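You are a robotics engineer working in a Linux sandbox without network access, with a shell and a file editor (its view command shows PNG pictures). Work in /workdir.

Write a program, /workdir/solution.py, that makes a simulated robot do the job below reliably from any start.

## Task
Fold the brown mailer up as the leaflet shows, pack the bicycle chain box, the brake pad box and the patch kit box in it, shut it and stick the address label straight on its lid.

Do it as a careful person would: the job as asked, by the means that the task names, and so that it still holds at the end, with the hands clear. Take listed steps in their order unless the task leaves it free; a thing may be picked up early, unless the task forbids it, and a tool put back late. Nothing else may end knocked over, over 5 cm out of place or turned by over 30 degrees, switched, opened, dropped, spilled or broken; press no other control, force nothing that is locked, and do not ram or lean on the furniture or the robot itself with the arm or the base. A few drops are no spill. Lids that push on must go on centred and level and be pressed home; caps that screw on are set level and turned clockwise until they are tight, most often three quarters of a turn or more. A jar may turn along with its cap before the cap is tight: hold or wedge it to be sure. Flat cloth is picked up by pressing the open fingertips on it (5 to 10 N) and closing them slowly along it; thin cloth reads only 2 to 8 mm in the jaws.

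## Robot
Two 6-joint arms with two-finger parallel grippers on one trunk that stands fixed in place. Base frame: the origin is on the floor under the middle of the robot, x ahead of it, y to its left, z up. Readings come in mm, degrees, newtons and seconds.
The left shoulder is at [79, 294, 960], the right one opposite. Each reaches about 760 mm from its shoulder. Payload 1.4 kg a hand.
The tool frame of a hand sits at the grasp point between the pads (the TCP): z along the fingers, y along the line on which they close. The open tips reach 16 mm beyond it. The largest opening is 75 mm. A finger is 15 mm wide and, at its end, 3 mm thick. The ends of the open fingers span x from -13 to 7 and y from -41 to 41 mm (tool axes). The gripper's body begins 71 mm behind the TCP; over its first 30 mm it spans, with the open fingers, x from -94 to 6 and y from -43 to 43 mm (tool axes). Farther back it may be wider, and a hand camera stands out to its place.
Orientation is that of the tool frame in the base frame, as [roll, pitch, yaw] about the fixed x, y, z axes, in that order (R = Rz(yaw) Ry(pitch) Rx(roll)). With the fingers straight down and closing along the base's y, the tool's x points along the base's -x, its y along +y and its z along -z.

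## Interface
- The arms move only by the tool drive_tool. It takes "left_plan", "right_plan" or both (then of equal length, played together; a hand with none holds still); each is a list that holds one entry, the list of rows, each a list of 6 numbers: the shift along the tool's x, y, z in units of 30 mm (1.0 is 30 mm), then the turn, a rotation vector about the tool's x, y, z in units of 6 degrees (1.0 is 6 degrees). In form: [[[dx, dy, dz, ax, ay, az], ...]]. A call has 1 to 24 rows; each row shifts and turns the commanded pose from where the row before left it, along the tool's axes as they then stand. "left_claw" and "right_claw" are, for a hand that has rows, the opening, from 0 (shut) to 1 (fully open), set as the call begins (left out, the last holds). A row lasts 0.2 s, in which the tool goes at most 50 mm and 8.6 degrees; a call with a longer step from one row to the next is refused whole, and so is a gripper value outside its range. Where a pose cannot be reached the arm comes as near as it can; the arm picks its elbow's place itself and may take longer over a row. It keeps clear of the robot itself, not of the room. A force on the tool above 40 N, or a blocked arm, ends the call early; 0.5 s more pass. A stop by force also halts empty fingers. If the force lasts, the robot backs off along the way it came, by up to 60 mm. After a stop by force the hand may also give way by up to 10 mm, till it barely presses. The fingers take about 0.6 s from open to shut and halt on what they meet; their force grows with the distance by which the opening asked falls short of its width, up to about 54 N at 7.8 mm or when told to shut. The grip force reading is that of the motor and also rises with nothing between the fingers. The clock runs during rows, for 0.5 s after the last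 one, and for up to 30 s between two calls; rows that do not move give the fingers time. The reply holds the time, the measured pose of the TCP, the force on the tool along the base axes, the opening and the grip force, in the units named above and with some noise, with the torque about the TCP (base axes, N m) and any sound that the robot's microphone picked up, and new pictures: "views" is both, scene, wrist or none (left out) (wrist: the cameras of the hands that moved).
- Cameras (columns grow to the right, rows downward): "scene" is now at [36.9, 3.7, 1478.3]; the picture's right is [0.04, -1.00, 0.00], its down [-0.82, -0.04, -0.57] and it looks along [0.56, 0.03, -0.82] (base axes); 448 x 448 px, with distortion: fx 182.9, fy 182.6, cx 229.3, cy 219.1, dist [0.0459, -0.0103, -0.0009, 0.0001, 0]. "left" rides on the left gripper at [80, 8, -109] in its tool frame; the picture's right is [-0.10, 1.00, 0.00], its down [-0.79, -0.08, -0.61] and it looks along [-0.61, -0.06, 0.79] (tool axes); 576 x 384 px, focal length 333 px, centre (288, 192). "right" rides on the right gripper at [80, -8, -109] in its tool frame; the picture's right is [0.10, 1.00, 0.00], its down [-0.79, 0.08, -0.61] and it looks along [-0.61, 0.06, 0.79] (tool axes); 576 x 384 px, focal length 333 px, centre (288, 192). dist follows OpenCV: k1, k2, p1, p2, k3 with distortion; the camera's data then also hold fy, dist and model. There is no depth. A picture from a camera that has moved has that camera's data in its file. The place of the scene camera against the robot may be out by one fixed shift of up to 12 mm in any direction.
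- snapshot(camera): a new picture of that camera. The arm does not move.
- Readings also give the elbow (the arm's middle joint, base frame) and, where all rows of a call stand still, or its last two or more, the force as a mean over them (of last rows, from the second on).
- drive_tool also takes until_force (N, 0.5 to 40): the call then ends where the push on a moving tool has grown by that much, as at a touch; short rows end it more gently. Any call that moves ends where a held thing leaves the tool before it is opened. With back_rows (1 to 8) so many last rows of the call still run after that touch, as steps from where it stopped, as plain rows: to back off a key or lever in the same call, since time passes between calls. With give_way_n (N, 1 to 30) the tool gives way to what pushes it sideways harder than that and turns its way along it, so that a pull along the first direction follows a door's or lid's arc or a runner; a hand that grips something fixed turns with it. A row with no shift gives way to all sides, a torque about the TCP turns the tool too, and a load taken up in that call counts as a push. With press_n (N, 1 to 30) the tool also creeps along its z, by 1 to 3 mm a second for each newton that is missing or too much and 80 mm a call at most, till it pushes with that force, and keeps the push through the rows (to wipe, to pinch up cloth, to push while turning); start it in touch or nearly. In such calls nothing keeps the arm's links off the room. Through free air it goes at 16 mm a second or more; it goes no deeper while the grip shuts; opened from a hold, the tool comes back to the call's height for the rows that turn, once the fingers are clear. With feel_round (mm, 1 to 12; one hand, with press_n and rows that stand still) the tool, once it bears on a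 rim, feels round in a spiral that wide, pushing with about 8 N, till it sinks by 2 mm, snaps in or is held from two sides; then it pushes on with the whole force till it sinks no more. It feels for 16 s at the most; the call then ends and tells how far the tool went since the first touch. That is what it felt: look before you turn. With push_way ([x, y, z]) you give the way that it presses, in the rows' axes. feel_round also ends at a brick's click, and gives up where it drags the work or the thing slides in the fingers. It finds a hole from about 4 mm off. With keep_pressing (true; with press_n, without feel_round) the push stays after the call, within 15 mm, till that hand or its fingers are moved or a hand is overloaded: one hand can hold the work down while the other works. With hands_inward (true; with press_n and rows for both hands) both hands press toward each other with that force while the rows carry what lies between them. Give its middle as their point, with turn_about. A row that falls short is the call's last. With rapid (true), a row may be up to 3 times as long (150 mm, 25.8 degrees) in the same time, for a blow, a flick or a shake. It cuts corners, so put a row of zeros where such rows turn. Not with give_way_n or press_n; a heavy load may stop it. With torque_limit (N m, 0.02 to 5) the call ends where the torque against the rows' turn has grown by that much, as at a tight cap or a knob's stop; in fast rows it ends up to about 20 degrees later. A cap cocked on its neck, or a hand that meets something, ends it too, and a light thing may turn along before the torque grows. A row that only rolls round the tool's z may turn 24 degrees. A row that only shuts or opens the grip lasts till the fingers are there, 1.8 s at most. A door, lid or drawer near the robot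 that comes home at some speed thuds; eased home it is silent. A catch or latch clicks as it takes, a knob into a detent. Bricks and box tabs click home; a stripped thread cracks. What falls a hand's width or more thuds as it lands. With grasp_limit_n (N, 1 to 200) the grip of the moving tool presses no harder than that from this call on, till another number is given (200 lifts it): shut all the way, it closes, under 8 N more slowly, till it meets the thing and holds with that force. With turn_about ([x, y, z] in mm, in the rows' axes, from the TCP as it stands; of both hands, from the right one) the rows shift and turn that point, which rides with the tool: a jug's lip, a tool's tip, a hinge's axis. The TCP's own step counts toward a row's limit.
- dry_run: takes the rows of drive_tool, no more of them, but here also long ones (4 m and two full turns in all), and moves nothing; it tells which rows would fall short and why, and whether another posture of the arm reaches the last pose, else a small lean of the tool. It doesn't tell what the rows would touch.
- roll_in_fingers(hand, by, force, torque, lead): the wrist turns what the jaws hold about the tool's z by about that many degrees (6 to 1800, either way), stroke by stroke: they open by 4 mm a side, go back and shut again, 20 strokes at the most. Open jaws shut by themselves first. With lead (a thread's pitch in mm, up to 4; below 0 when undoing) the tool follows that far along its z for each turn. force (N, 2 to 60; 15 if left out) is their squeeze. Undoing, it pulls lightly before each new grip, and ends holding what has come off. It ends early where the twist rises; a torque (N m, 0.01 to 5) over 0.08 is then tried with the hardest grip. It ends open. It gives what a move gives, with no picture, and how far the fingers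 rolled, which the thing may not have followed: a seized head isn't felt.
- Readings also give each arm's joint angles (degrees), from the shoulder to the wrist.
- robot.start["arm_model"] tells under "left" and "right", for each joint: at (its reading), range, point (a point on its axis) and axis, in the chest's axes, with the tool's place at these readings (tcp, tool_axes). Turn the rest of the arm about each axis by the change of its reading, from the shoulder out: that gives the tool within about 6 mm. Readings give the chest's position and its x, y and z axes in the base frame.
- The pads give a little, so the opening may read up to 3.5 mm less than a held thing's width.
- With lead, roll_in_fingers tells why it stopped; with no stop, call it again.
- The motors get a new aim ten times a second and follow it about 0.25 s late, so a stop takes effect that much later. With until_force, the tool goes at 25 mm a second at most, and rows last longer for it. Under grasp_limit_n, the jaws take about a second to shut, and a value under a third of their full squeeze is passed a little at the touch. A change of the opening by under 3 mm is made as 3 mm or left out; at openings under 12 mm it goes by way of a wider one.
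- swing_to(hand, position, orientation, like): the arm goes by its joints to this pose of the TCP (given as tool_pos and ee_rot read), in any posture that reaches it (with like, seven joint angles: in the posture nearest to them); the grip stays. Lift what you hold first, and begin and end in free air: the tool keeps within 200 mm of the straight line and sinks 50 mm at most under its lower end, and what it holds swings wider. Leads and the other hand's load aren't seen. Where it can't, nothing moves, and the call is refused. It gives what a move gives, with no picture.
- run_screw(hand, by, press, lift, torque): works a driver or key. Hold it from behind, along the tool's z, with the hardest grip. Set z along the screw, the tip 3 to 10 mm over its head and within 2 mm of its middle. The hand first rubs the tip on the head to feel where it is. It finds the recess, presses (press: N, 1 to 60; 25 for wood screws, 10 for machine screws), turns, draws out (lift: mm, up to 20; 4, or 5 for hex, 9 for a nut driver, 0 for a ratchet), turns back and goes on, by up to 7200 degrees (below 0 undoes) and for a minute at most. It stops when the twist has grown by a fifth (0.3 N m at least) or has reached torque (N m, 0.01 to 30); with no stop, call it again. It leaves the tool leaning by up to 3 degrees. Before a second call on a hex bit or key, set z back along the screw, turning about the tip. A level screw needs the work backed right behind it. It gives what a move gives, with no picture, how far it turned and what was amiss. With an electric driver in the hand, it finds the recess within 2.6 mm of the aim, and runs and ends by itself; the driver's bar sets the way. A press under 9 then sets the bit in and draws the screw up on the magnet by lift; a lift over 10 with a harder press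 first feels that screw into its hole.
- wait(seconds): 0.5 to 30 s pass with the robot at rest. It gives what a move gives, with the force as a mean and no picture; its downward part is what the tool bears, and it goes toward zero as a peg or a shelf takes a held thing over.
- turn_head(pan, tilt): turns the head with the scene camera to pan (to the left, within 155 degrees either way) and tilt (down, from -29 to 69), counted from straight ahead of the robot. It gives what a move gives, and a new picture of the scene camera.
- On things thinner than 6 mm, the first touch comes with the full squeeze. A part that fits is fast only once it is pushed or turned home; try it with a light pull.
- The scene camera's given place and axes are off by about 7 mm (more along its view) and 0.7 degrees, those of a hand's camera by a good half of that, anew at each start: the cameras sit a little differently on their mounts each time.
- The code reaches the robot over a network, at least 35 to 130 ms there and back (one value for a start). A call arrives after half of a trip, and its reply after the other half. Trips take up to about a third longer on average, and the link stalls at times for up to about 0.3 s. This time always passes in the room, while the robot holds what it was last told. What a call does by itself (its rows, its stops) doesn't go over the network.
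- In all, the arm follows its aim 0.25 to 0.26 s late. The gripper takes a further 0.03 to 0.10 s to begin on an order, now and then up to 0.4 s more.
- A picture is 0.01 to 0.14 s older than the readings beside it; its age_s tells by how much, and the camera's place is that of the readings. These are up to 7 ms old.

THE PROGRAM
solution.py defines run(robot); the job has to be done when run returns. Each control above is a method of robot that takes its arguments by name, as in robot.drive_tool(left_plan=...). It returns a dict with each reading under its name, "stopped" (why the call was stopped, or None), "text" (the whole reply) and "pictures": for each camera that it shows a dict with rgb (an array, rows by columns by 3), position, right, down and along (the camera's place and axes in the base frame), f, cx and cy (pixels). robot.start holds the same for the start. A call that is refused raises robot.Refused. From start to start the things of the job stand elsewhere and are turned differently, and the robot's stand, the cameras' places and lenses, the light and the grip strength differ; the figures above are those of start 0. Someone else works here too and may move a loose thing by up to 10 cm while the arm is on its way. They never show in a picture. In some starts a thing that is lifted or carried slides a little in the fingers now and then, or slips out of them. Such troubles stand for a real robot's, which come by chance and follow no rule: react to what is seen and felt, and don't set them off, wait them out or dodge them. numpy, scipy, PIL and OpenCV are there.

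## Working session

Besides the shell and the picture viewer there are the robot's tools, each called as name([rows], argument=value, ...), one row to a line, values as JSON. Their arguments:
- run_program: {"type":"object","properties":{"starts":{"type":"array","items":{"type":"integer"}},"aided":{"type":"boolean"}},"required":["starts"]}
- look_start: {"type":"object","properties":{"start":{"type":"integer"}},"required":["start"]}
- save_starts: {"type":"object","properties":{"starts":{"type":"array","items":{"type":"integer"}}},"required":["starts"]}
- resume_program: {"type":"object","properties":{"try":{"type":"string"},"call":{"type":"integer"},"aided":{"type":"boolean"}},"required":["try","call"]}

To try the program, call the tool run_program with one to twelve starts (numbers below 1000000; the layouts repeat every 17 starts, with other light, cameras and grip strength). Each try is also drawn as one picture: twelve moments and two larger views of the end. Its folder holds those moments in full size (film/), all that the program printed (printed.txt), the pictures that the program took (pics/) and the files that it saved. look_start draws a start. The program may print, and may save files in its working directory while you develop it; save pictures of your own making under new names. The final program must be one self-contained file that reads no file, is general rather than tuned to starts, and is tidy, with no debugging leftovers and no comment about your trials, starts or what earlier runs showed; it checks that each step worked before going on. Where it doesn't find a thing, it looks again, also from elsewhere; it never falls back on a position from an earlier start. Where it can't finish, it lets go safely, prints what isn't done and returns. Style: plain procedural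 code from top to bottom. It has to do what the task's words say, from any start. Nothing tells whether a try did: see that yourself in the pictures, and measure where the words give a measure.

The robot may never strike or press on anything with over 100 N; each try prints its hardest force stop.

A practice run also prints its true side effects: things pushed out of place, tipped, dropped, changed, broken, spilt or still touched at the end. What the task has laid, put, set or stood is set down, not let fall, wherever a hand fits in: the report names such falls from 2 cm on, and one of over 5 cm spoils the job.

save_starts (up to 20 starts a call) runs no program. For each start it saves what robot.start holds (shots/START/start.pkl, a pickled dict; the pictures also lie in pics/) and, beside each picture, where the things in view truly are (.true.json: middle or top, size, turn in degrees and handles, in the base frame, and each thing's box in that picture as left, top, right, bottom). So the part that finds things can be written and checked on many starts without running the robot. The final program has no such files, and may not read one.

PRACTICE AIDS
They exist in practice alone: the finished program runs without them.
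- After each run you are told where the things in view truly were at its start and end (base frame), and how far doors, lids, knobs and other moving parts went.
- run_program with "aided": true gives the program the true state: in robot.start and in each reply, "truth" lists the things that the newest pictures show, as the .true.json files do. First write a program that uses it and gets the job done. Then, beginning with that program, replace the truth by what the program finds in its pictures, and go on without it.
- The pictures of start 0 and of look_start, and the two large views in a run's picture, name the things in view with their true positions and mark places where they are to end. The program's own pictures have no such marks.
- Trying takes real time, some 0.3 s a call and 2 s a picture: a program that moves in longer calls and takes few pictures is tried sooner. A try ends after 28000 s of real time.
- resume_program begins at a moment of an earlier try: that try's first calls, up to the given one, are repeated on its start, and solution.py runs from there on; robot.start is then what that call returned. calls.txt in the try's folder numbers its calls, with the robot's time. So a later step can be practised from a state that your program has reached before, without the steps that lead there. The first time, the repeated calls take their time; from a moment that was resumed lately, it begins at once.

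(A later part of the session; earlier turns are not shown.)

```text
truly, parts that move: paint shaker start button slides from 0 (shut) to 3 (open) mm: -0 at the start, -0 to -0 on the way, -0 at the end; brown mailer left front ear turns from 90 (shut) to 0 (open) degrees: -0 at the start, -24.3 to 138.8 on the way, 89.4 at the end; brown mailer left inner wall turns from 90 (shut) to 0 (open) degrees: -0 at the start, -0 to 107.1 on the way, 84.8 at the end; brown mailer left wall top turns from 90 (shut) to 0 (open) degrees: -0 at the start, -0 to 98.2 on the way, 94.5 at the end; brown mailer left outer wall turns from 90 (shut) to 0 (open) degrees: -0 at the start, -0 to 90.4 on the way, 89.5 at the end; shaker hood turns from 0 (shut) to 100 (open) degrees: -0 at the start, -0 to -0 on the way, -0 at the end; brown mailer right inner wall turns from 90 (shut) to 0 (open) degrees: -0 at the start, -0 to 107.5 on the way, 94 at the end; brown mailer front wall turns from 90 (shut) to 0 (open) degrees: 0 at the start, -0.6 to 146.9 on the way, 89.2 at the end
Trouble while folding the right side wall: the arm was stopped: stopped in row 12 (left hand): the force on the tool passed its limit at 40 N (the readings are from after the stop); the commanded pose is now the measured one
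Trouble while packing the patch kit box: the patch kit box is not where it was seen
Trouble while sticking the label on: the label did not come off its dispenser
Trouble while sticking the label on: the label could not be measured
Trouble while sticking the label on: the label could not be measured
Trouble while sticking the label on: the label could not be measured
Stopping: sticking the label on did not succeed
Not done: the label is not on the lid

start 310: the program ran to its end; ended at 1745 s after 1070 calls; force stops 1, the hardest at 40 N; side effects: none; picture: runs/102_start310/film.png
truly, at the start (base frame, mm): brown mailer middle [482.0, -6.0, 751.0], turned -100.0 degrees; bicycle chain box middle [457.0, 357.0, 760.0], turned -156.0 degrees; brown mailer inside top [486.0, -6.0, 753.0], turned -100.0 degrees; brake pad box middle [651.0, 264.0, 759.0], turned 140.0 degrees; patch kit box middle [435.0, -379.0, 760.0], turned -4.0 degrees; address label middle [579.0, -228.0, 826.0], turned -112.0 degrees; brown mailer right front ear middle [389.0, -97.0, 751.0], turned to -0.0 degrees (shut 90.0, open 0.0); brown mailer left front ear middle [427.0, 112.0, 751.0], turned to -0.0 degrees (shut 90.0, open 0.0); brown mailer right outer wall middle [461.0, -120.0, 751.0], turned to -0.0 degrees (shut 90.0, open 0.0); brown mailer front wall middle [407.0, 8.0, 751.0], turned to 0.0 degrees (shut 90.0, open 0.0); brown mailer right wall top middle [456.0, -150.0, 751.0], turned to -0.0 degrees (shut 90.0, open 0.0); brown mailer right inner wall middle [450.0, -180.0, 751.0], turned to -0.0 degrees (shut 90.0, open 0.0); brown mailer left outer wall middle [503.0, 108.0, 751.0], turned to -0.0 degrees (shut 90.0, open 0.0); brown mailer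 left wall top middle [508.0, 139.0, 751.0], turned to -0.0 degrees (shut 90.0, open 0.0); brown mailer left inner wall middle [514.0, 168.0, 751.0], turned to -0.0 degrees (shut 90.0, open 0.0); brown mailer right back ear middle [537.0, -124.0, 751.0], turned to 0.0 degrees (shut 90.0, open 0.0)
truly, at the end (base frame, mm): address label middle [413.0, 48.0, 806.0], turned -89.0 degrees; brown mailer left wall top middle [415.0, 155.0, 806.0], turned to 94.0 degrees (shut 90.0, open 0.0); brown mailer left outer wall middle [415.0, 158.0, 779.0], turned to 89.5 degrees (shut 90.0, open 0.0); brown mailer left inner wall middle [415.0, 151.0, 779.0], turned to 85.3 degrees (shut 90.0, open 0.0); brown mailer front wall middle [365.0, 70.0, 779.0], turned to 89.1 degrees (shut 90.0, open 0.0); brown mailer tuck flap middle [368.0, 70.0, 778.0], turned to 88.0 degrees (shut 90.0, open 0.0); brown mailer lid middle [415.0, 69.0, 804.0], turned to 91.5 degrees (shut 90.0, open 0.0); brown mailer back wall middle [463.0, 69.0, 779.0], turned to 91.3 degrees (shut 90.0, open 0.0); brown mailer right wall top middle [414.0, -16.0, 807.0], turned to 85.0 degrees (shut 90.0, open 0.0); brown mailer right outer wall middle [414.0, -19.0, 779.0], turned to 89.5 degrees (shut 90.0, open 0.0); brown mailer right inner wall middle [414.0, -12.0, 780.0], turned to 94.2 degrees (shut 90.0, open 0.0); label feeder middle [628.0, -248.0, 787.0], turned -112.0 degrees
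truly, parts that move: brown mailer right front ear turns from 90 (shut) to 0 (open) degrees: -0 at the start, -27.3 to 138.9 on the way, 89.4 at the end; brown mailer left front ear turns from 90 (shut) to 0 (open) degrees: -0 at the start, -27.3 to 138.8 on the way, 89.4 at the end; brown mailer right outer wall turns from 90 (shut) to 0 (open) degrees: -0 at the start, -0 to 90.9 on the way, 89.5 at the end; brown mailer front wall turns from 90 (shut) to 0 (open) degrees: 0 at the start, -8.3 to 147.9 on the way, 89.1 at the end; brown mailer right wall top turns from 90 (shut) to 0 (open) degrees: -0 at the start, -0 to 99.2 on the way, 85 at the end; brown mailer right inner wall turns from 90 (shut) to 0 (open) degrees: -0 at the start, -0.1 to 107.7 on the way, 94.2 at the end; brown mailer left outer wall turns from 90 (shut) to 0 (open) degrees: -0 at the start, -0 to 90.5 on the way, 89.5 at the end; brown mailer left wall top turns from 90 (shut) to 0 (open) degrees: -0 at the start, -0 to 98.9 on the way, 94 at the end
Trouble while sticking the label on: the arm was stopped: stopped in row 4 (right hand): the force on the tool passed its limit at 40 N (the readings are from after the stop); the commanded pose is now the measured one
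The mailer is packed, shut and labelled.

start 312: the program ran to its end; ended at 1349 s after 744 calls; force stops 0; side effects: none; picture: runs/102_start312/film.png
truly, at the start (base frame, mm): brown mailer middle [541.0, 146.0, 751.0], turned 138.0 degrees; bicycle chain box middle [530.0, 422.0, 760.0], turned -112.0 degrees; brown mailer inside top [538.0, 143.0, 753.0], turned 138.0 degrees; brake pad box middle [626.0, 315.0, 759.0], turned -103.0 degrees; patch kit box middle [444.0, -169.0, 760.0], turned -140.0 degrees; address label middle [648.0, -226.0, 826.0], turned -87.0 degrees; brown mailer tuck flap middle [393.0, -20.0, 751.0], turned to -0.0 degrees (shut 90.0, open 0.0); brown mailer right inner wall middle [409.0, 263.0, 751.0], turned to -0.0 degrees (shut 90.0, open 0.0); brown mailer right wall top middle [431.0, 243.0, 751.0], turned to -0.0 degrees (shut 90.0, open 0.0); brown mailer right back ear middle [412.0, 160.0, 751.0], turned to 0.0 degrees (shut 90.0, open 0.0); brown mailer right lid wing middle [367.0, 97.0, 751.0], turned to 0.0 degrees (shut 90.0, open 0.0); brown mailer right outer wall middle [454.0, 223.0, 751.0], turned to -0.0 degrees (shut 90.0, open 0.0); brown mailer lid middle [440.0, 33.0, 751.0], turned to -0.0 degrees (shut 90.0, open 0.0); brown mailer right front ear middle [511.0, 272.0, 751.0], turned to -0.0 degrees (shut 90.0, open 0.0); brown mailer left lid wing middle [512.0, -32.0, 751.0], turned to 0.0 degrees (shut 90.0, open 0.0); brown mailer back wall middle [490.0, 89.0, 751.0], turned to -0.0 degrees (shut 90.0, open 0.0)
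truly, at the end (base frame, mm): brown mailer middle [393.0, 76.0, 751.0], turned -91.0 degrees; bicycle chain box middle [530.0, 422.0, 760.0], turned -112.0 degrees; brown mailer inside top [397.0, 76.0, 753.0], turned -91.0 degrees; brake pad box middle [626.0, 315.0, 759.0], turned -103.0 degrees; patch kit box middle [443.0, -275.0, 760.0], turned 179.0 degrees; address label middle [648.0, -226.0, 826.0], turned -87.0 degrees; brown mailer left front ear middle [366.0, 166.0, 778.0], turned to 77.4 degrees (shut 90.0, open 0.0); brown mailer left inner wall middle [397.0, 253.0, 753.0], turned to 0.6 degrees (shut 90.0, open 0.0); brown mailer left wall top middle [397.0, 223.0, 752.0], turned to 0.8 degrees (shut 90.0, open 0.0); brown mailer left lid wing middle [461.0, 171.0, 853.0], turned to -1.4 degrees (shut 90.0, open 0.0); brown mailer left outer wall middle [396.0, 192.0, 752.0], turned to 0.2 degrees (shut 90.0, open 0.0); brown mailer left back ear middle [428.0, 167.0, 780.0], turned to 71.4 degrees (shut 90.0, open 0.0); brown mailer front wall middle [343.0, 77.0, 779.0], turned to 87.6 degrees (shut 90.0, open 0.0); brown mailer tuck flap middle [469.0, 74.0, 923.0], turned to -0.2 degrees (shut 90.0, open 0.0); brown mailer right inner wall middle [390.0, -43.0, 815.0], turned to 58.0 degrees (shut 90.0, open 0.0); brown mailer right wall top middle [389.0, -56.0, 790.0], turned to 25.4 degrees (shut 90.0, open 0.0)
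truly, parts that move: brown mailer tuck flap turns from 90 (shut) to 0 (open) degrees: -0 at the start, -0.2 to -0 on the way, -0.2 at the end; brown mailer right inner wall turns from 90 (shut) to 0 (open) degrees: -0 at the start, -0 to 121.6 on the way, 58 at the end; brown mailer right wall top turns from 90 (shut) to 0 (open) degrees: -0 at the start, -9.1 to 76.9 on the way, 25.4 at the end; brown mailer right back ear turns from 90 (shut) to 0 (open) degrees: 0 at the start, -5.9 to 141.3 on the way, 79.9 at the end; brown mailer right lid wing turns from 90 (shut) to 0 (open) degrees: 0 at the start, -0.1 to 0.7 on the way, -0.1 at the end; brown mailer right outer wall turns from 90 (shut) to 0 (open) degrees: -0 at the start, -0.2 to 90.5 on the way, 39.9 at the end; brown mailer lid turns from 90 (shut) to 0 (open) degrees: -0 at the start, -1.3 to 0.6 on the way, -0.1 at the end; brown mailer right front ear turns from 90 (shut) to 0 (open) degrees: -0 at the start, -33.3 to 136.6 on the way, 81.9 at the end
Trouble while raising the front and back walls: the arm was stopped: stopped in row 24 (right hand): the arm was blocked (hand on something outside); the commanded pose is now the measured one
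Trouble while folding the right side wall: the mailer is not where it was seen
Trouble while folding the right side wall: the arm was stopped: stopped in row 4 (left hand): the arm was blocked; the commanded pose is now the measured one
Stopping: folding the right side wall did not succeed
Not done: the mailer is not folded up; the bicycle chain box is not packed; the brake pad box is not packed; the patch kit box is not packed; the lid is not shut; the label is not on the lid

start 314: the program ran to its end; ended at 1457 s after 917 calls; force stops 0; side effects: none; picture: runs/102_start314/film.png
truly, at the start (base frame, mm): brown mailer middle [466.0, 161.0, 751.0], turned -124.0 degrees; bicycle chain box middle [405.0, 350.0, 760.0], turned 107.0 degrees; brown mailer inside top [469.0, 158.0, 753.0], turned -124.0 degrees; brake pad box middle [566.0, 394.0, 759.0], turned 160.0 degrees; patch kit box middle [435.0, -244.0, 760.0], turned 12.0 degrees; address label middle [553.0, -142.0, 826.0], turned -93.0 degrees; paint shaker start button middle [433.0, 670.0, 910.0], slid to -0.0 (shut 0.0, open 3.0); brown mailer right inner wall middle [367.0, 14.0, 751.0], turned to -0.0 degrees (shut 90.0, open 0.0); brown mailer right wall top middle [384.0, 39.0, 751.0], turned to -0.0 degrees (shut 90.0, open 0.0); brown mailer right outer wall middle [401.0, 65.0, 751.0], turned to -0.0 degrees (shut 90.0, open 0.0); brown mailer right front ear middle [344.0, 115.0, 751.0], turned to -0.0 degrees (shut 90.0, open 0.0); shaker hood middle [511.0, 740.0, 1065.0], turned to -0.0 degrees (shut 0.0, open 100.0); brown mailer right back ear middle [469.0, 31.0, 751.0], turned to 0.0 degrees (shut 90.0, open 0.0); shaker carriage middle [540.0,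 740.0, 971.0], slid to 0.0 (shut -12.0, open 12.0); brown mailer right lid wing middle [537.0, -5.0, 751.0], turned to 0.0 degrees (shut 90.0, open 0.0); brown mailer front wall middle [403.0, 203.0, 751.0], turned to 0.0 degrees (shut 90.0, open 0.0)
truly, at the end (base frame, mm): brown mailer middle [441.0, 131.0, 751.0], turned -83.0 degrees; bicycle chain box middle [445.0, 121.0, 763.0], turned 96.0 degrees; brake pad box middle [435.0, 149.0, 782.0], turned -176.0 degrees; patch kit box middle [442.0, 96.0, 783.0], turned 4.0 degrees; address label middle [553.0, -142.0, 826.0], turned -93.0 degrees; brown mailer tuck flap middle [390.0, 125.0, 860.0], turned to 45.2 degrees (shut 90.0, open 0.0); brown mailer left lid wing middle [430.0, 206.0, 819.0], turned to 95.0 degrees (shut 90.0, open 0.0); brown mailer left wall top middle [430.0, 216.0, 806.0], turned to 94.2 degrees (shut 90.0, open 0.0); brown mailer left outer wall middle [430.0, 219.0, 779.0], turned to 89.5 degrees (shut 90.0, open 0.0); brown mailer left inner wall middle [430.0, 212.0, 779.0], turned to 85.0 degrees (shut 90.0, open 0.0); brown mailer front wall middle [393.0, 125.0, 779.0], turned to 90.3 degrees (shut 90.0, open 0.0); brown mailer lid middle [451.0, 133.0, 835.0], turned to 52.6 degrees (shut 90.0, open 0.0); brown mailer right lid wing middle [449.0, 57.0, 819.0], turned to 96.3 degrees (shut 90.0, open 0.0); brown mailer back wall middle [489.0, 138.0, 779.0], turned to 90.6 degrees (shut 90.0, open 0.0); brown mailer right wall top middle [452.0, 47.0, 807.0], turned to 85.2 degrees (shut 90.0, open 0.0); brown mailer right outer wall middle [452.0, 44.0, 779.0], turned to 89.5 degrees (shut 90.0, open 0.0)
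truly, parts that move: paint shaker start button slides from 0 (shut) to 3 (open) mm: -0 at the start, -0 to -0 on the way, -0 at the end; brown mailer right inner wall turns from 90 (shut) to 0 (open) degrees: -0 at the start, -0 to 108.3 on the way, 94 at the end; brown mailer right wall top turns from 90 (shut) to 0 (open) degrees: -0 at the start, -0 to 99.3 on the way, 85.2 at the end; brown mailer right outer wall turns from 90 (shut) to 0 (open) degrees: -0 at the start, -0 to 91.3 on the way, 89.5 at the end; brown mailer right front ear turns from 90 (shut) to 0 (open) degrees: -0 at the start, -28.9 to 137.8 on the way, 89.4 at the end; shaker hood turns from 0 (shut) to 100 (open) degrees: -0 at the start, -0 to -0 on the way, -0 at the end; brown mailer right back ear turns from 90 (shut) to 0 (open) degrees: 0 at the start, -4.8 to 141.1 on the way, 89.4 at the end; shaker carriage slides from -12 (shut) to 12 (open) mm: 0 at the start, 0 to 0 on the way, 0 at the end
Trouble while shutting the lid: the mailer is not where it was seen
Trouble while shutting the lid: the mailer is not where it was seen
Stopping: shutting the lid did not succeed
Not done: the lid is not shut; the label is not on the lid

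start 315: the program ran to its end; ended at 1609 s after 990 calls; force stops 0; side effects: none; picture: runs/102_start315/film.png
truly, at the start (base frame, mm): brown mailer middle [490.0, 159.0, 751.0], turned -114.0 degrees; bicycle chain box middle [536.0, 423.0, 760.0], turned 92.0 degrees; brown mailer inside top [494.0, 157.0, 753.0], turned -114.0 degrees; brake pad box middle [377.0, 361.0, 759.0], turned -174.0 degrees; patch kit box middle [438.0, -170.0, 760.0], turned -178.0 degrees; address label middle [536.0, -156.0, 826.0], turned -124.0 degrees; brown mailer right front ear middle [378.0, 93.0, 751.0], turned to -0.0 degrees (shut 90.0, open 0.0); brown mailer front wall middle [421.0, 190.0, 751.0], turned to 0.0 degrees (shut 90.0, open 0.0); brown mailer right outer wall middle [443.0, 53.0, 751.0], turned to -0.0 degrees (shut 90.0, open 0.0); brown mailer left front ear middle [465.0, 286.0, 751.0], turned to -0.0 degrees (shut 90.0, open 0.0); brown mailer right wall top middle [430.0, 25.0, 751.0], turned to -0.0 degrees (shut 90.0, open 0.0); brown mailer right inner wall middle [418.0, -3.0, 751.0], turned to -0.0 degrees (shut 90.0, open 0.0); brown mailer left outer wall middle [538.0, 264.0, 751.0], turned to -0.0 degrees (shut 90.0, open 0.0); brown mailer right back ear middle [515.0, 31.0, 751.0], turned to 0.0 degrees (shut 90.0, open 0.0); brown mailer back wall middle [560.0, 127.0, 751.0], turned to -0.0 degrees (shut 90.0, open 0.0); label feeder middle [580.0, -186.0, 787.0], turned -124.0 degrees
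truly, at the end (base frame, mm): address label middle [401.0, 79.0, 806.0], turned -93.0 degrees; brown mailer left wall top middle [406.0, 183.0, 806.0], turned to 94.1 degrees (shut 90.0, open 0.0); brown mailer left outer wall middle [406.0, 186.0, 779.0], turned to 89.5 degrees (shut 90.0, open 0.0); brown mailer left lid wing middle [406.0, 173.0, 784.0], turned to 94.9 degrees (shut 90.0, open 0.0); brown mailer left inner wall middle [406.0, 179.0, 779.0], turned to 85.1 degrees (shut 90.0, open 0.0); brown mailer front wall middle [352.0, 101.0, 779.0], turned to 89.1 degrees (shut 90.0, open 0.0); brown mailer tuck flap middle [355.0, 100.0, 778.0], turned to 88.0 degrees (shut 90.0, open 0.0); brown mailer lid middle [401.0, 98.0, 804.0], turned to 91.5 degrees (shut 90.0, open 0.0); brown mailer back wall middle [449.0, 95.0, 779.0], turned to 91.3 degrees (shut 90.0, open 0.0); brown mailer right wall top middle [396.0, 13.0, 807.0], turned to 85.2 degrees (shut 90.0, open 0.0); brown mailer right inner wall middle [396.0, 17.0, 780.0], turned to 94.1 degrees (shut 90.0, open 0.0); brown mailer right outer wall middle [396.0, 9.0, 779.0], turned to 89.5 degrees (shut 90.0, open 0.0); label feeder middle [579.0, -186.0, 787.0], turned -124.0 degrees
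truly, parts that move: brown mailer right front ear turns from 90 (shut) to 0 (open) degrees: -0 at the start, -24.3 to 136.6 on the way, 89.4 at the end; brown mailer front wall turns from 90 (shut) to 0 (open) degrees: 0 at the start, -0.2 to 147 on the way, 89.1 at the end; brown mailer right outer wall turns from 90 (shut) to 0 (open) degrees: -0 at the start, -0 to 90.7 on the way, 89.5 at the end; brown mailer left front ear turns from 90 (shut) to 0 (open) degrees: -0 at the start, -24.3 to 140.2 on the way, 89.4 at the end; brown mailer right wall top turns from 90 (shut) to 0 (open) degrees: -0 at the start, -0 to 99.3 on the way, 85.2 at the end; brown mailer right inner wall turns from 90 (shut) to 0 (open) degrees: -0 at the start, -0.1 to 105.5 on the way, 94.1 at the end; brown mailer left outer wall turns from 90 (shut) to 0 (open) degrees: -0 at the start, -0 to 90.4 on the way, 89.5 at the end; brown mailer right back ear turns from 90 (shut) to 0 (open) degrees: 0 at the start, -4.8 to 143.2 on the way, 89.4 at the end
Trouble while moving the patch kit box aside: the patch kit box is not where it was seen
Trouble while packing the bicycle chain box: the arm was stopped: stopped in row 3 (left hand): the held thing left the tool; the commanded pose is now the measured one
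The mailer is packed, shut and labelled.

start 316: the program ran to its end; ended at 1479 s after 954 calls; force stops 0; side effects: none; picture: runs/102_start316/film.png
truly, at the start (base frame, mm): brown mailer middle [461.0, 36.0, 751.0], turned -112.0 degrees; bicycle chain box middle [598.0, 227.0, 760.0], turned -74.0 degrees; brown mailer inside top [465.0, 34.0, 753.0], turned -112.0 degrees; brake pad box middle [435.0, 343.0, 759.0], turned 155.0 degrees; patch kit box middle [403.0, -285.0, 760.0], turned 75.0 degrees; address label middle [525.0, -355.0, 826.0], turned -92.0 degrees; brown mailer right front ear middle [352.0, -34.0, 751.0], turned to -0.0 degrees (shut 90.0, open 0.0); brown mailer right inner wall middle [395.0, -128.0, 751.0], turned to -0.0 degrees (shut 90.0, open 0.0); brown mailer right wall top middle [406.0, -100.0, 751.0], turned to -0.0 degrees (shut 90.0, open 0.0); brown mailer right outer wall middle [418.0, -71.0, 751.0], turned to -0.0 degrees (shut 90.0, open 0.0); shaker hood middle [511.0, 640.0, 1065.0], turned to -0.0 degrees (shut 0.0, open 100.0); shaker carriage middle [540.0, 640.0, 971.0], slid to 0.0 (shut -12.0, open 12.0); brown mailer front wall middle [391.0, 65.0, 751.0], turned to 0.0 degrees (shut 90.0, open 0.0); brown mailer right back ear middle [491.0, -91.0, 751.0], turned to 0.0 degrees (shut 90.0, open 0.0); brown mailer back wall middle [532.0, 7.0, 751.0], turned to -0.0 degrees (shut 90.0, open 0.0); brown mailer right lid wing middle [565.0, -111.0, 751.0], turned to 0.0 degrees (shut 90.0, open 0.0)
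truly, at the end (base frame, mm): brown mailer middle [419.0, 78.0, 751.0], turned -97.0 degrees; bicycle chain box middle [431.0, 65.0, 763.0], turned 84.0 degrees; brake pad box middle [428.0, 93.0, 782.0], turned 172.0 degrees; patch kit box middle [418.0, 42.0, 783.0], turned -8.0 degrees; address label middle [525.0, -355.0, 826.0], turned -92.0 degrees; brown mailer left lid wing middle [432.0, 152.0, 832.0], turned to 95.7 degrees (shut 90.0, open 0.0); brown mailer tuck flap middle [388.0, 81.0, 873.0], turned to 73.2 degrees (shut 90.0, open 0.0); brown mailer left front ear middle [401.0, 165.0, 778.0], turned to 89.4 degrees (shut 90.0, open 0.0); brown mailer left wall top middle [429.0, 162.0, 806.0], turned to 94.6 degrees (shut 90.0, open 0.0); brown mailer left outer wall middle [429.0, 166.0, 779.0], turned to 89.5 degrees (shut 90.0, open 0.0); brown mailer left inner wall middle [429.0, 158.0, 779.0], turned to 84.7 degrees (shut 90.0, open 0.0); brown mailer front wall middle [370.0, 83.0, 779.0], turned to 89.5 degrees (shut 90.0, open 0.0); brown mailer lid middle [439.0, 75.0, 844.0], turned to 36.9 degrees (shut 90.0, open 0.0); brown mailer right wall top middle [409.0, -7.0, 807.0], turned to 84.8 degrees (shut 90.0, open 0.0); brown mailer right lid wing middle [414.0, 3.0, 832.0], turned to 97.0 degrees (shut 90.0, open 0.0); brown mailer back wall middle [467.0, 72.0, 779.0], turned to 90.6 degrees (shut 90.0, open 0.0)
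truly, parts that move: brown mailer right front ear turns from 90 (shut) to 0 (open) degrees: -0 at the start, -28 to 136 on the way, 89.4 at the end; brown mailer right inner wall turns from 90 (shut) to 0 (open) degrees: -0 at the start, -0.1 to 107.3 on the way, 94.5 at the end; brown mailer right wall top turns from 90 (shut) to 0 (open) degrees: -0 at the start, -0 to 99.3 on the way, 84.8 at the end; brown mailer right outer wall turns from 90 (shut) to 0 (open) degrees: -0 at the start, -0 to 90.8 on the way, 89.5 at the end; shaker hood turns from 0 (shut) to 100 (open) degrees: -0 at the start, -0 to -0 on the way, -0 at the end; shaker carriage slides from -12 (shut) to 12 (open) mm: 0 at the start, 0 to 0 on the way, 0 at the end; brown mailer front wall turns from 90 (shut) to 0 (open) degrees: 0 at the start, 0 to 148.7 on the way, 89.5 at the end; brown mailer right back ear turns from 90 (shut) to 0 (open) degrees: 0 at the start, -3.9 to 141.5 on the way, 89.4 at the end
Trouble while shutting the lid: the arm was stopped: stopped in row 2 (right hand): the arm was blocked; the commanded pose is now the measured one
Trouble while shutting the lid: the mailer is not where it was seen
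Trouble while shutting the lid: the mailer is not where it was seen
Trouble while shutting the lid: the mailer is not where it was seen
Stopping: shutting the lid did not succeed
Not done: the lid is not shut; the label is not on the lid

start 325: the program ran to its end; ended at 1301 s after 758 calls; force stops 1, the hardest at 40 N; side effects: spares mailer is still touched; spares mailer flap is still touched; picture: runs/102_start325/film.png
truly, at the start (base frame, mm): brown mailer middle [465.0, -18.0, 751.0], turned -94.0 degrees; bicycle chain box middle [426.0, 272.0, 760.0], turned 103.0 degrees; brown mailer inside top [469.0, -19.0, 753.0], turned -94.0 degrees; brake pad box middle [596.0, 279.0, 759.0], turned 172.0 degrees; patch kit box middle [453.0, -437.0, 760.0], turned 0.0 degrees; address label middle [599.0, -314.0, 826.0], turned -80.0 degrees; brown mailer left front ear middle [398.0, 93.0, 751.0], turned to -0.0 degrees (shut 90.0, open 0.0); brown mailer front wall middle [389.0, -13.0, 751.0], turned to 0.0 degrees (shut 90.0, open 0.0); brown mailer left outer wall middle [474.0, 97.0, 751.0], turned to -0.0 degrees (shut 90.0, open 0.0); brown mailer left wall top middle [476.0, 128.0, 751.0], turned to -0.0 degrees (shut 90.0, open 0.0); brown mailer left inner wall middle [478.0, 158.0, 751.0], turned to -0.0 degrees (shut 90.0, open 0.0); brown mailer left back ear middle [548.0, 82.0, 751.0], turned to 0.0 degrees (shut 90.0, open 0.0); brown mailer right front ear middle [382.0, -118.0, 751.0], turned to -0.0 degrees (shut 90.0, open 0.0); brown mailer back wall middle [542.0, -24.0, 751.0], turned to -0.0 degrees (shut 90.0, open 0.0); brown mailer right outer wall middle [456.0, -134.0, 751.0], turned to -0.0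 degrees (shut 90.0, open 0.0); brown mailer right wall top middle [454.0, -165.0, 751.0], turned to -0.0 degrees (shut 90.0, open 0.0)
truly, at the end (base frame, mm): brown mailer middle [343.0, 75.0, 750.0], turned -96.0 degrees; bicycle chain box middle [316.0, 79.0, 755.0], turned 84.0 degrees; brown mailer inside top [346.0, 74.0, 752.0], turned -96.0 degrees; brake pad box middle [325.0, 95.0, 776.0], turned 174.0 degrees; patch kit box middle [322.0, 45.0, 777.0], turned -6.0 degrees; address label middle [599.0, -314.0, 826.0], turned -80.0 degrees; brown mailer left front ear middle [317.0, 162.0, 770.0], turned to 89.4 degrees (shut 90.0, open 0.0); brown mailer left outer wall middle [344.0, 163.0, 779.0], turned to 89.5 degrees (shut 90.0, open 0.0); brown mailer left inner wall middle [343.0, 156.0, 780.0], turned to 92.9 degrees (shut 90.0, open 0.0); brown mailer left wall top middle [337.0, 159.0, 805.0], turned to 86.3 degrees (shut 90.0, open 0.0); brown mailer left back ear middle [372.0, 156.0, 785.0], turned to 89.4 degrees (shut 90.0, open 0.0); brown mailer front wall middle [288.0, 80.0, 764.0], turned to 89.3 degrees (shut 90.0, open 0.0); brown mailer left lid wing middle [382.0, 165.0, 865.0], turned to -1.3 degrees (shut 90.0, open 0.0); brown mailer back wall middle [384.0, 70.0, 789.0], turned to 88.7 degrees (shut 90.0, open 0.0); brown mailer lid middle [372.0, 69.0, 863.0], turned to -7.2 degrees (shut 90.0, open 0.0); brown mailer right inner wall middle [328.0, -6.0, 775.0], turned to 93.1 degrees (shut 90.0, open 0.0)
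truly, parts that move: brown mailer left front ear turns from 90 (shut) to 0 (open) degrees: -0 at the start, -27.8 to 138.5 on the way, 89.4 at the end; brown mailer front wall turns from 90 (shut) to 0 (open) degrees: 0 at the start, -7.1 to 148.5 on the way, 89.3 at the end; brown mailer left outer wall turns from 90 (shut) to 0 (open) degrees: -0 at the start, -0 to 90.4 on the way, 89.5 at the end; brown mailer left wall top turns from 90 (shut) to 0 (open) degrees: -0 at the start, -2.6 to 98.7 on the way, 86.3 at the end; brown mailer left inner wall turns from 90 (shut) to 0 (open) degrees: -0 at the start, -0 to 108.2 on the way, 92.9 at the end; brown mailer left back ear turns from 90 (shut) to 0 (open) degrees: 0 at the start, -18.5 to 141.3 on the way, 89.4 at the end; brown mailer right front ear turns from 90 (shut) to 0 (open) degrees: -0 at the start, -27.8 to 138.6 on the way, 89.4 at the end; brown mailer back wall turns from 90 (shut) to 0 (open) degrees: -0 at the start, -0 to 143.3 on the way, 88.7 at the end
Trouble while raising the front and back walls: the mailer is not where it was seen
Trouble while folding the left side wall: the arm was stopped: stopped in row 4 (right hand): the force on the tool passed its limit at 40 N (the readings are from after the stop); the commanded pose is now the measured one
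Trouble while folding the right wing: an arm fell short of its pose
Stopping: an arm fell short of its pose
The hands could not be moved clear: an arm fell short of its pose
Not done: the lid is not shut; the label is not on the lid
```

```bash
cd /workdir && cat seg.sh
cp -r final tmp/final_102; for s in 300 301 302 305 307 309 310 312 314 315 316 325; do echo "== $s: $(grep -E 'SABOT|TROUBLE|STEP (shut|stick|folding the right wing)' runs/102_start$s/out.txt | cut -c1-60 | tr '\n' '|')"; done; cat final/h_lid.py
```

```text
# sh seg.sh RUN first last [grep -v]
echo "== $1"; awk -v a=$2 -v b=$3 '$1+0>=a && $1+0<=b' /workdir/runs/$1/out.txt | grep -Ev "${4:-@@catch|sight|route|TROUBLE}" | sed -E 's/\. / /g; s/\.\]/]/g; s/ +/ /g; s/\[ /[/g; s/ ?\(the readings.*//; s/; the commanded.*//' | cut -c1-${W:-170}
== 300: 635 STEP folding the right wing |778 STEP shutting the lid |872 STEP shutting the lid |946 STEP shutting the lid |1015 STEP shutting the lid |1083 STEP shutting the lid |
== 301: 541 TROUBLE the arm was stopped: stopped in row 18 (left han|616 STEP folding the right wing |756 STEP shutting the lid |848 STEP shutting the lid |919 STEP sticking the label on |
== 302: 649 STEP folding the right wing |811 STEP shutting the lid |811 SABOTAGE |881 STEP shutting the lid |883 TROUBLE the mailer is not where it was seen |893 STEP sticking the label on |943 TROUBLE the mailer is not where it was seen |962 TROUBLE recovering an arm fell short of its pose |970 TROUBLE recovering an arm fell short of its pose |980 TROUBLE recovering an arm fell short of its pose |
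== 305: 589 TROUBLE the brake pad box is not where it was seen |676 STEP folding the right wing |685 TROUBLE an arm fell short of its pose |687 TROUBLE recovering the arm was stopped: stopped in row 2|698 STEP folding the right wing |784 STEP folding the right wing |941 STEP shutting the lid |1033 STEP shutting the lid |1102 STEP shutting the lid |1107 TROUBLE something is in the way of the right arm |1117 STEP shutting the lid |1119 TROUBLE the mailer is not where it was seen |1129 STEP shutting the lid |
== 307: 59 TROUBLE the bicycle chain box is not where it was seen |678 STEP folding the right wing |742 STEP folding the right wing |898 STEP shutting the lid |991 STEP sticking the label on |1041 TROUBLE the label is not between the fingers |1048 TROUBLE recovering an arm fell short of its pose |1051 TROUBLE recovering an arm fell short of its pose |1054 TROUBLE recovering an arm fell short of its pose |
== 309: 389 TROUBLE the arm was stopped: stopped in row 12 (left han|646 TROUBLE the patch kit box is not where it was seen |715 STEP folding the right wing |885 STEP shutting the lid |980 STEP sticking the label on |1011 TROUBLE the label did not come off its dispenser |1021 STEP sticking the label on |1069 TROUBLE the label could not be measured |1079 STEP sticking the label on |1127 TROUBLE the label could not be measured |1137 STEP sticking the label on |1185 TROUBLE the label could not be measured |1195 STEP sticking the label on |
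== 310: 603 STEP folding the right wing |668 STEP folding the right wing |715 STEP folding the right wing |874 STEP shutting the lid |964 STEP sticking the label on |1028 TROUBLE the arm was stopped: stopped in row 4 (right ha|1042 STEP sticking the label on |
== 312: 78 TROUBLE the arm was stopped: stopped in row 24 (right han|456 TROUBLE the mailer is not where it was seen |626 TROUBLE the arm was stopped: stopped in row 4 (left hand|
== 314: 615 STEP folding the right wing |758 STEP shutting the lid |758 SABOTAGE |825 STEP shutting the lid |893 STEP shutting the lid |895 TROUBLE the mailer is not where it was seen |905 STEP shutting the lid |907 TROUBLE the mailer is not where it was seen |917 STEP shutting the lid |
== 315: 79 TROUBLE the patch kit box is not where it was seen |575 TROUBLE the arm was stopped: stopped in row 3 (left hand|684 STEP folding the right wing |825 STEP shutting the lid |915 STEP sticking the label on |
== 316: 679 STEP folding the right wing |823 STEP shutting the lid |903 TROUBLE the arm was stopped: stopped in row 2 (right han|918 STEP shutting the lid |920 TROUBLE the mailer is not where it was seen |930 STEP shutting the lid |932 TROUBLE the mailer is not where it was seen |942 STEP shutting the lid |944 TROUBLE the mailer is not where it was seen |954 STEP shutting the lid |
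== 325: 129 TROUBLE the mailer is not where it was seen |506 TROUBLE the arm was stopped: stopped in row 4 (right han|737 STEP folding the right wing |746 TROUBLE an arm fell short of its pose |749 TROUBLE recovering an arm fell short of its pose |752 TROUBLE recovering an arm fell short of its pose |755 TROUBLE recovering an arm fell short of its pose |
#: The lid: its wings, its tuck flap, and shutting it. Leans are counted from upright toward the front
WING_LEANS = [(0, 0, 55, 9), (60, 0, 55, 7), (100, -20, 52, 15), (135, -32, 45, 32), (165, -40, 32, 48)]
SHUTTING = ((38, 64, 9, 38), (43, 80, 13, 37), (48, 95, 18, 36), (53, 107, 24, 34), (57, 114, 28, 33), (62, 113, 30, 31), (67, 108, 30, 27), (72, 104, 30, 22), (76, 101, 30, 17))
def leant(a): return np.array([0, -sin(a), cos(a)])
def lid_lean(): return S['angles']['back']+S['angles']['lid']-90
def lid_crease(): return CREASES['back']+54.8*rising('back', S['angles']['back'])
def fold_wing(hand):
    def behind(a):
        lean = lid_lean(); inward = leant(lean+90); outside = sin(a)*X-cos(a)*inward; R = lean_from(WING_LEANS, hand, a)
        return put(hand, lid_crease()+77*X+43.7*leant(lean)+36*(cos(a)*X+sin(a)*inward)+(4*cos(a)-.8)*inward+1.5*outside, R, nose(hand, R, -outside))
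    bring_to(S['stages']['work'], 25, 7); hold_wall(OTHER[hand]); first = min(S['angles'][hand+' wing']-30, 30)
    travel(hand, backed(behind(first), 50), 0); sight(hand); go(hand, behind(first), step=12); settle(hand, behind(first))
    for a in np.arange(160, first+20, -15)[::-1]:
        track(hand, behind(a), step=6, limit=10); arrive(hand, behind(a), 4, 2, limit=10)
    arrive(hand, behind(160), 2); LOG('@wing', hand); pause(2)
    ease(hand, *[behind(a) for a in (135, 110, 85)], step=10); go(hand, behind(65), backed(behind(65), 55))
    expect({hand+' wing': 92}); park(hand); leave_wall(OTHER[hand]); look()
def bend_tuck():
    """Pinches the tuck flap near its crease and bends it forward."""
    hand = 'right'; most = 86; rest = S['angles']['tuck']
    def pinching(a):
        along = leant(lid_lean()+a)
        return put(hand, lid_crease()+28*X+95*leant(lid_lean())+9*along, facing(hand, -along-X, X))
    bring_to(S['stages']['work'], 14, 5); hold_wall('left'); travel(hand, backed(pinching(rest), 70), 50); sight(hand); settle(hand, backed(pinching(rest), 70))
    go(hand, pinching(rest), step=12); settle(hand, pinching(rest)); grip(hand, 0, 5, grasp_limit_n=25)
    track(hand, *[pinching(a) for a in np.linspace(rest, most, 8)[1:]], twist=6, limit=6); arrive(hand, pinching(most), 2, 2, limit=6); LOG('@tuck', hand); pause(2)
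    ease(hand, pinching(most-15), pinching(.56*most), twist=6, rest=1); relax(hand); grip(hand, 30, 3); withdraw(hand, 65)
    expect({'tuck': 48}); park(hand); leave_wall('left'); look()
def hold_top(hand):
    """Presses on the top of a side wall, clear of the closing lid."""
    R = side_hand(hand, 24, 20); tip = finger(hand, R, 2.6, X)+6*X
    def above(z): return put(hand, (85, -8, z), R, tip)
    travel(hand, above(80), 0); sight(hand); go(hand, above(64), rest=1); settle(hand, above(63))
    go(hand, pushing(hand, moved(above(58), sag(hand)*[1, 1, 0]), -3*Z, tip), step=3, rest=2)
    go(hand, pushing(hand, pose_of(hand), -18*Z, tip), step=6, rest=2); S['held'][hand] = moved(above(60), way(hand, 2*X)); LOG('@on top', hand, tip)
def behind_lid(hand, lean, below, slant, width):
    """The rear fingertip on the lid, this far below the tuck's crease. Returns the pose and the opening."""
    R = facing(hand, -cos(38)*leant(slant)-sin(38)*X, X); point = lid_crease()+12*X+(95-below)*leant(lean)+3.2*leant(lean-90)
    return put(hand, point, R, finger(hand, R, width, leant(slant-90))+5*X), width
def astride(hand, lean, tuck, below, along):
    """The same with the front fingertip on the tuck flap, which it bends to the angle tuck."""
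    span = along*leant(lean+tuck)+3.2*leant(lean+tuck-90)+below*leant(lean)-3.2*leant(lean-90)
    return behind_lid(hand, lean, below, atan(-span[2], -span[1]), norm(span)-3.4)
def lid_stages(hand):
    """The poses and openings that shut the lid. One that has been down before gives way easily, so its tuck flap is then bent in first."""
    rest = lid_lean()
    if rest > 30: stages = [astride(hand, rest-1, tuck, 26, 45) for tuck in np.linspace(S['angles']['tuck']-6, 106, 5)]
    else: stages = [behind_lid(hand, rest-8, 12, -10, 75)]+[behind_lid(hand, lean, 11-lean/10, -12-lean/5, 75) for lean in (2, 12, 22, 32) if lean > rest-8]+[behind_lid(hand, 34, 8, -18, 46)]
    return stages+[astride(hand, *stage) for stage in SHUTTING[4*int(rest > 30):]]+[behind_lid(hand, lean, below, 16, 71) for lean, below in ((78, 27), (83, 24), (88, 22))]
def shut_lid():
    """Lowers the lid with one finger while the other steers the tuck flap in behind the front wall."""
    bring_to(S['stages']['work'], 25, 7); hand = 'right'; hold_top('left'); pose, width = lid_stages(hand)[0]
    travel(hand, moved(pose, way(hand, (35, 0, 42))), width); sight(hand); (pose, width), *stages = lid_stages(hand); go(hand, pose, step=12); settle(hand, pose)
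    for goal, opening in stages:
        count = int(abs(opening-width)/9)+1
        for share in np.arange(1, count+1)/count: track(hand, between(pose, goal, share), claw=width+(opening-width)*share, step=7, limit=9)
        arrive(hand, goal, 2.5, 2, limit=9); pose, width = goal, opening; LOG('@shut', hand)
    go(hand, pushing(hand, behind_lid(hand, 90, 22, 16, 71)[0], -7*Z), step=5, rest=4); go(hand, pose, moved(pose, 10*Z), step=4, rest=2); go(hand, moved(pose, 70*Z), step=8)
    expect({'lid': 51, 'tuck': 57}); park(hand); release('left'); park('left'); look({'lid': 90, 'tuck': 90})
```

```bash
cd /workdir && ls -ld --time-style=full-iso runs/102_start30{0,9} runs/102_start309/* | cut -c30-; tail -qn1 runs/102_*/out.txt; for s in 300 301 305 316; do a=$(grep -m1 'STEP shutting' runs/102_start$s/out.txt | cut -d' ' -f1); W=170 sh seg.sh 102_start$s $((a-3)) $((a+96)); done
```

```text
4096 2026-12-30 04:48:41.018002047 +0000 runs/102_start300
4096 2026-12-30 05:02:23.597965106 +0000 runs/102_start309
7498 1970-01-01 00:00:00.000000000 +0000 runs/102_start309/calls.txt
4096 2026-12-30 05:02:23.445965113 +0000 runs/102_start309/film
3190 1970-01-01 00:00:00.000000000 +0000 runs/102_start309/film.png
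8902 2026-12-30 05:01:16.221968132 +0000 runs/102_start309/out.txt
0480 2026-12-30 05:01:04.458643835 +0000 runs/102_start309/pics
 680 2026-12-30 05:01:16.221968132 +0000 runs/102_start309/printed.txt
4626 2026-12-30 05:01:16.361968125 +0000 runs/102_start309/shots.pkl
2275 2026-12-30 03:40:36.160270441 +0000 runs/102_start309/solution.py
3562 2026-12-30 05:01:16.241968131 +0000 runs/102_start309/states.pkl
END calls 1083 sim 1648.2 real 4049 cpu 126
END calls 1006 sim 1565.0 real 3858 cpu 116
END calls 985 sim 1630.6 real 4017 cpu 134
END calls 1129 sim 1741.0 real 4140 cpu 135
END calls 1057 sim 1608.2 real 3939 cpu 128
END calls 1195 sim 1945.8 real 4839 cpu 138
END calls 1070 sim 1745.3 real 4313 cpu 121
END calls 744 sim 1349.1 real 3042 cpu 101
END calls 917 sim 1456.9 real 3435 cpu 107
END calls 990 sim 1609.0 real 3823 cpu 114
END calls 954 sim 1478.9 real 3489 cpu 119
END calls 758 sim 1301.2 real 2863 cpu 115
== 102_start300
778 look 0.96 at [403 75 -93] err [-0.1 7.3 1.2] | fw=90 bw~89 tf=47 lfe=89 lbe=89 llw=93 low=90 lwt=86 liw=93 rfe=89 rbe=89 rlw=96 row=90 rwt=86 riw=93
778 STEP shutting the lid 
785 @on top l [88 -15 52] [1 1 -16] w0 liw=85 lwt=94 B[0 0 0] t0
794 @shut r [9 11 150] [-1 -0 1] w75 l=2 B[1 0 0] t0
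798 @shut r [9 -3 155] [-1 0 0] w75 l=8 B[1 0 0] t0
802 @shut r [9 -17 152] [-2 -2 -0] w75 l=18 B[1 0 0] t0
806 @shut r [7 -35 147] [0 -1 -0] w75 l=31 B[1 0 0] t0
812 @shut r [8 -20 140] [-1 0 -1] w46 B[1 0 0] t0
816 @shut r [10 -25 127] [0 -0 -1] w42 l=40 tf=61 B[1 0 0] t0
820 @shut r [10 -30 115] [-3 3 -2] w42 l=47 tf=71 B[1 0 0] t0
824 @shut r [3 -30 107] [1 4 -2] w39 l=52 tf=82 B[1 0 0] t0
827 @shut r [7 -25 96] [1 2 -4] w36 l=54 tf=106 B[1 0 0] t0
830 @shut r [7 -24 89] [1 3 -4] w36 l=58 tf=112 B[1 0 0] t0
834 @shut r [8 -25 84] [-1 4 -3] w36 l=62 B[1 0 0] t0
836 @shut r [7 -28 78] [1 4 -4] w36 l=68 tf=107 B[1 0 0] t0
837 !! w 1 (right hand): the held thing left the tool
840 @shut r [9 -30 75] [2 3 -4] w34 llw=100 l=72 tf=103 B[2 9 0] t0
841 !! w 1 (right hand): the held thing left the tool
846 @shut r [11 -29 70] [0 1 -2] w33 llw=103 l=77 tf=100 B[7 7 2] t0
852 @shut r [7 -54 67] [1 -2 -4] w71 B[7 7 2] t0
856 @shut r [6 -54 66] [-1 0 -6] w71 B[6 7 2] t0
860 @shut r [4 -54 64] [-3 -0 -10] w71 B[6 7 2] t0
872 look 0.97 at [409 85 -92] err [-0.5 7.8 1.2] lwt-6 liw+7 | fw=89 bw~89 l=42 tf=66 lfe=89 lbe=89 llw=93 low=90 lwt=95 liw=84 rfe=89 rbe=89 rlw=96 row=90 rwt=86 riw=93
872 STEP shutting the lid 
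== 102_start301
756 look 0.96 at [399 78 -93] err [4.8 -1.8 -0.3] | fw=90 bw~89 tf=47 lfe=89 lbe=89 llw=94 low=90 lwt=85 liw=94 rfe=89 rbe=89 rlw=98 row=90 rwt=86 riw=93
756 STEP shutting the lid 
763 @on top l [90 -15 55] [2 -1 -14] w0 liw=86 lwt=93 B[-1 0 0] t0
772 @shut r [9 11 150] [0 -1 1] w75 l=1 B[0 0 0] t0
775 @shut r [8 -1 154] [2 -3 0] w75 l=7 B[0 0 0] t0
779 @shut r [7 -16 152] [-0 -4 0] w75 l=16 B[0 0 0] t0
781 @shut r [8 -32 148] [0 -5 -1] w75 l=28 B[0 0 0] t0
786 @shut r [7 -20 142] [3 -3 -1] w46 l=31 B[-1 0 -1] t0
789 @shut r [7 -26 129] [5 -4 -2] w42 l=37 tf=63 B[-1 0 -1] t0
793 @shut r [7 -30 116] [1 2 -2] w42 l=44 tf=75 B[-1 0 -1] t0
796 @shut r [8 -29 104] [-0 3 -4] w40 l=49 tf=93 B[-1 0 -1] t0
800 @shut r [8 -26 92] [1 4 -2] w37 l=55 tf=108 B[-1 0 -1] t0
803 @shut r [8 -25 87] [1 3 -3] w37 l=59 tf=114 B[-1 0 -1] t0
807 @shut r [8 -22 85] [0 2 -3] w36 tf=121 B[-1 0 -1] t0
810 @shut r [7 -27 80] [-1 1 -4] w36 l=63 tf=116 B[-1 0 -1] t0
811 !! w 1 (right hand): the held thing left the tool
816 @shut r [5 -30 76] [2 -1 -3] w33 llw=97 l=70 tf=108 B[2 2 -2] t0
817 !! w 1 (right hand): the held thing left the tool
822 @shut r [15 -35 65] [-1 1 -2] w33 llw=104 l=82 tf=97 B[5 -1 0] t0
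828 @shut r [9 -54 66] [-0 0 0] w71 B[5 0 0] t0
832 @shut r [8 -58 63] [-1 1 -0] w71 B[5 0 0] t0
836 @shut r [5 -57 59] [-1 1 -5] w71 B[5 0 0] t0
848 look 0.97 at [407 85 -94] err [4.3 -0.4 -0.1] llw+8 lwt-6 liw+7 rlw+8 | fw=90 bw=91 l=66 tf=104 lfe=89 lbe=89 llw=94 low=90 lwt=94 liw=85 rfe=89 rbe=89 rlw=98 row=90 
848 STEP shutting the lid 
== 102_start305
941 look 0.97 at [405 92 -91] err [5.5 2.9 0.3] lwt-6 liw+6 | fw=89 bw=89 l=4 tf=50 lfe=89 lbe~89 llw=93 low=90 lwt=94 liw=85 rfe~90 rbe~89 rlw=91 row=90 rwt=85 riw=94
941 STEP shutting the lid 
948 @on top l [89 -13 54] [-0 0 -18] w0 B[-1 1 0] t0
958 @shut r [8 10 152] [-3 3 2] w75 B[0 1 0] t0
961 @shut r [8 -2 154] [1 -3 -1] w75 l=9 B[0 1 0] t0
965 @shut r [8 -17 152] [-3 4 2] w75 bw=91 l=17 B[0 1 0] t0
969 @shut r [8 -35 149] [-1 -1 0] w75 l=30 B[-1 1 0] t0
974 @shut r [6 -21 140] [4 -5 -2] w46 l=31 B[-1 1 0] t0
978 @shut r [8 -27 128] [0 -0 -1] w42 l=37 tf=63 B[-1 1 0] t0
981 @shut r [9 -29 117] [1 1 -3] w42 l=43 tf=77 B[-1 1 0] t0
985 @shut r [7 -31 103] [-1 4 -3] w39 l=52 tf=86 B[-1 1 0] t0
988 @shut r [7 -24 97] [-1 3 -3] w37 l=54 tf=107 B[-1 1 0] t0
990 @shut r [7 -26 88] [0 2 -4] w37 l=60 tf=109 B[-1 1 0] t0
994 @shut r [8 -24 84] [-0 3 -3] w34 l=62 tf=116 B[-1 1 0] t0
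997 @shut r [7 -27 79] [-0 2 -4] w34 l=66 tf=112 B[-1 1 0] t0
999 @shut r [7 -30 76] [0 1 -3] w34 l=70 tf=108 B[-1 1 0] t0
1000 !! w 1 (right hand): the held thing left the tool
1005 @shut r [6 -30 75] [-0 2 -7] w32 llw=104 l=73 tf=102 B[1 15 2] t0
1013 @shut r [6 -53 69] [-0 -3 -5] w71 B[1 15 2] t0
1017 @shut r [4 -55 67] [-2 -3 -10] w71 B[1 15 2] t0
1021 @shut r [1 -53 66] [-4 -0 -9] w71 B[1 15 2] t0
1033 look 0.96 at [407 104 -89] err [6.9 3.5 0.3] tf-5 lwt-7 liw+7 | fw=90 bw=90 l=36 tf=67 lfe~89 lbe~89 llw=93 low=90 lwt=95 liw=84 rfe~90 rbe~89 rlw=91 row=90 rwt=85 r
1033 STEP shutting the lid 
== 102_start316
823 look 0.95 at [397 79 -92] err [-8.5 -3.1 -0.1] | fw=90 bw~89 tf=46 lfe=89 lbe=89 llw=96 low=90 lwt=85 liw=94 rfe=89 rbe=89 rlw=97 row=90 rwt=85 riw=94
823 STEP shutting the lid 
832 @on top l [89 -16 52] [1 -1 -15] w0 lwt=94 liw=85 B[-1 1 0] t0
841 @shut r [10 10 151] [-0 1 1] w75 l=2 B[-1 0 0] t0
844 @shut r [8 -3 153] [-1 1 3] w75 l=8 B[-1 0 0] t0
848 @shut r [10 -21 154] [-2 -1 0] w75 l=15 B[-8 -1 -4] t0
852 @shut r [8 -34 149] [-3 -0 -0] w75 l=25 B[-8 -1 -4] t0
856 !! w 2 (right hand): the held thing left the tool
861 @shut r [7 -22 137] [1 1 -2] w47 l=29 tf=57 B[-9 -1 -4] t0
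865 @shut r [10 -27 128] [-0 1 -2] w42 l=35 tf=73 B[-8 -1 -4] t0
869 @shut r [7 -32 117] [-1 3 -1] w42 l=41 tf=83 B[-8 -1 -4] t0
871 @shut r [7 -31 104] [1 2 -4] w39 l=48 tf=102 B[-8 -1 -4] t0
874 @shut r [7 -28 96] [-2 5 -4] w37 l=52 tf=117 B[-8 -1 -4] t0
878 @shut r [7 -20 92] [1 1 -2] w36 l=46 tf=131 B[-8 -1 -4] t0
882 @shut r [6 -27 85] [-1 1 -6] w36 l=53 tf=127 B[-8 -1 -4] t0
886 @shut r [6 -32 78] [1 1 -4] w36 l=63 tf=122 B[-8 -1 -4] t0
887 !! w 1 (right hand): the held thing left the tool
892 @shut r [2 -32 80] [4 -1 -4] w33 llw=98 l=61 tf=124 B[-6 3 -5] t0
896 @shut r [3 -33 78] [1 0 -8] w32 l=63 B[-6 3 -5] t0
903 !! ped in row 2 (right hand): the arm was blocked
911 resync right [1.6 0.5 -10.7] 
918 look 0.75 at [380 81 -105] err [-8.5 -2.7 -0.3] l-40 tf+24 lwt-6 liw+7 rlw+14 | fw=90 bw~89 l=37 tf=73 lfe=89 lbe=89 llw=96 low=90 lwt=95 liw=85 rfe=89 rbe=89 rlw=97 
918 STEP shutting the lid 
```

```bash
cd /workdir && cat tmp/v.py; python3 tmp/v.py 102_start300 826 872
```

```text
exec(open('/workdir/dev/off.py').read())
Sh=load(sys.argv[1]); a,b=int(sys.argv[2]),int(sys.argv[3]); sel=[s for s in Sh if a<=s['call']<=b]
if len(sys.argv)>4: sel=[s for s in sel if s['call'] in map(int,sys.argv[4].split(','))]
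ims=[]
for s in sel:
    im=cv2.imdecode(s['pic']['rgb'],1)[...,::-1]
    im=np.ascontiguousarray(im[::-1,::-1] if s['camera']!='scene' else cv2.resize(im[110:302,80:368],None,fx=2,fy=2)); cv2.putText(im,'%d %s'%(s['call'],s['camera'][0]),(5,20),0,.7,(0,0,255),2); ims.append(im)
print([s['call'] for s in sel]); sheet(ims,3,float(__import__('os').environ.get('SC',.8)))
[827, 830, 834, 836, 840, 846, 852, 856, 860, 868, 871]
```

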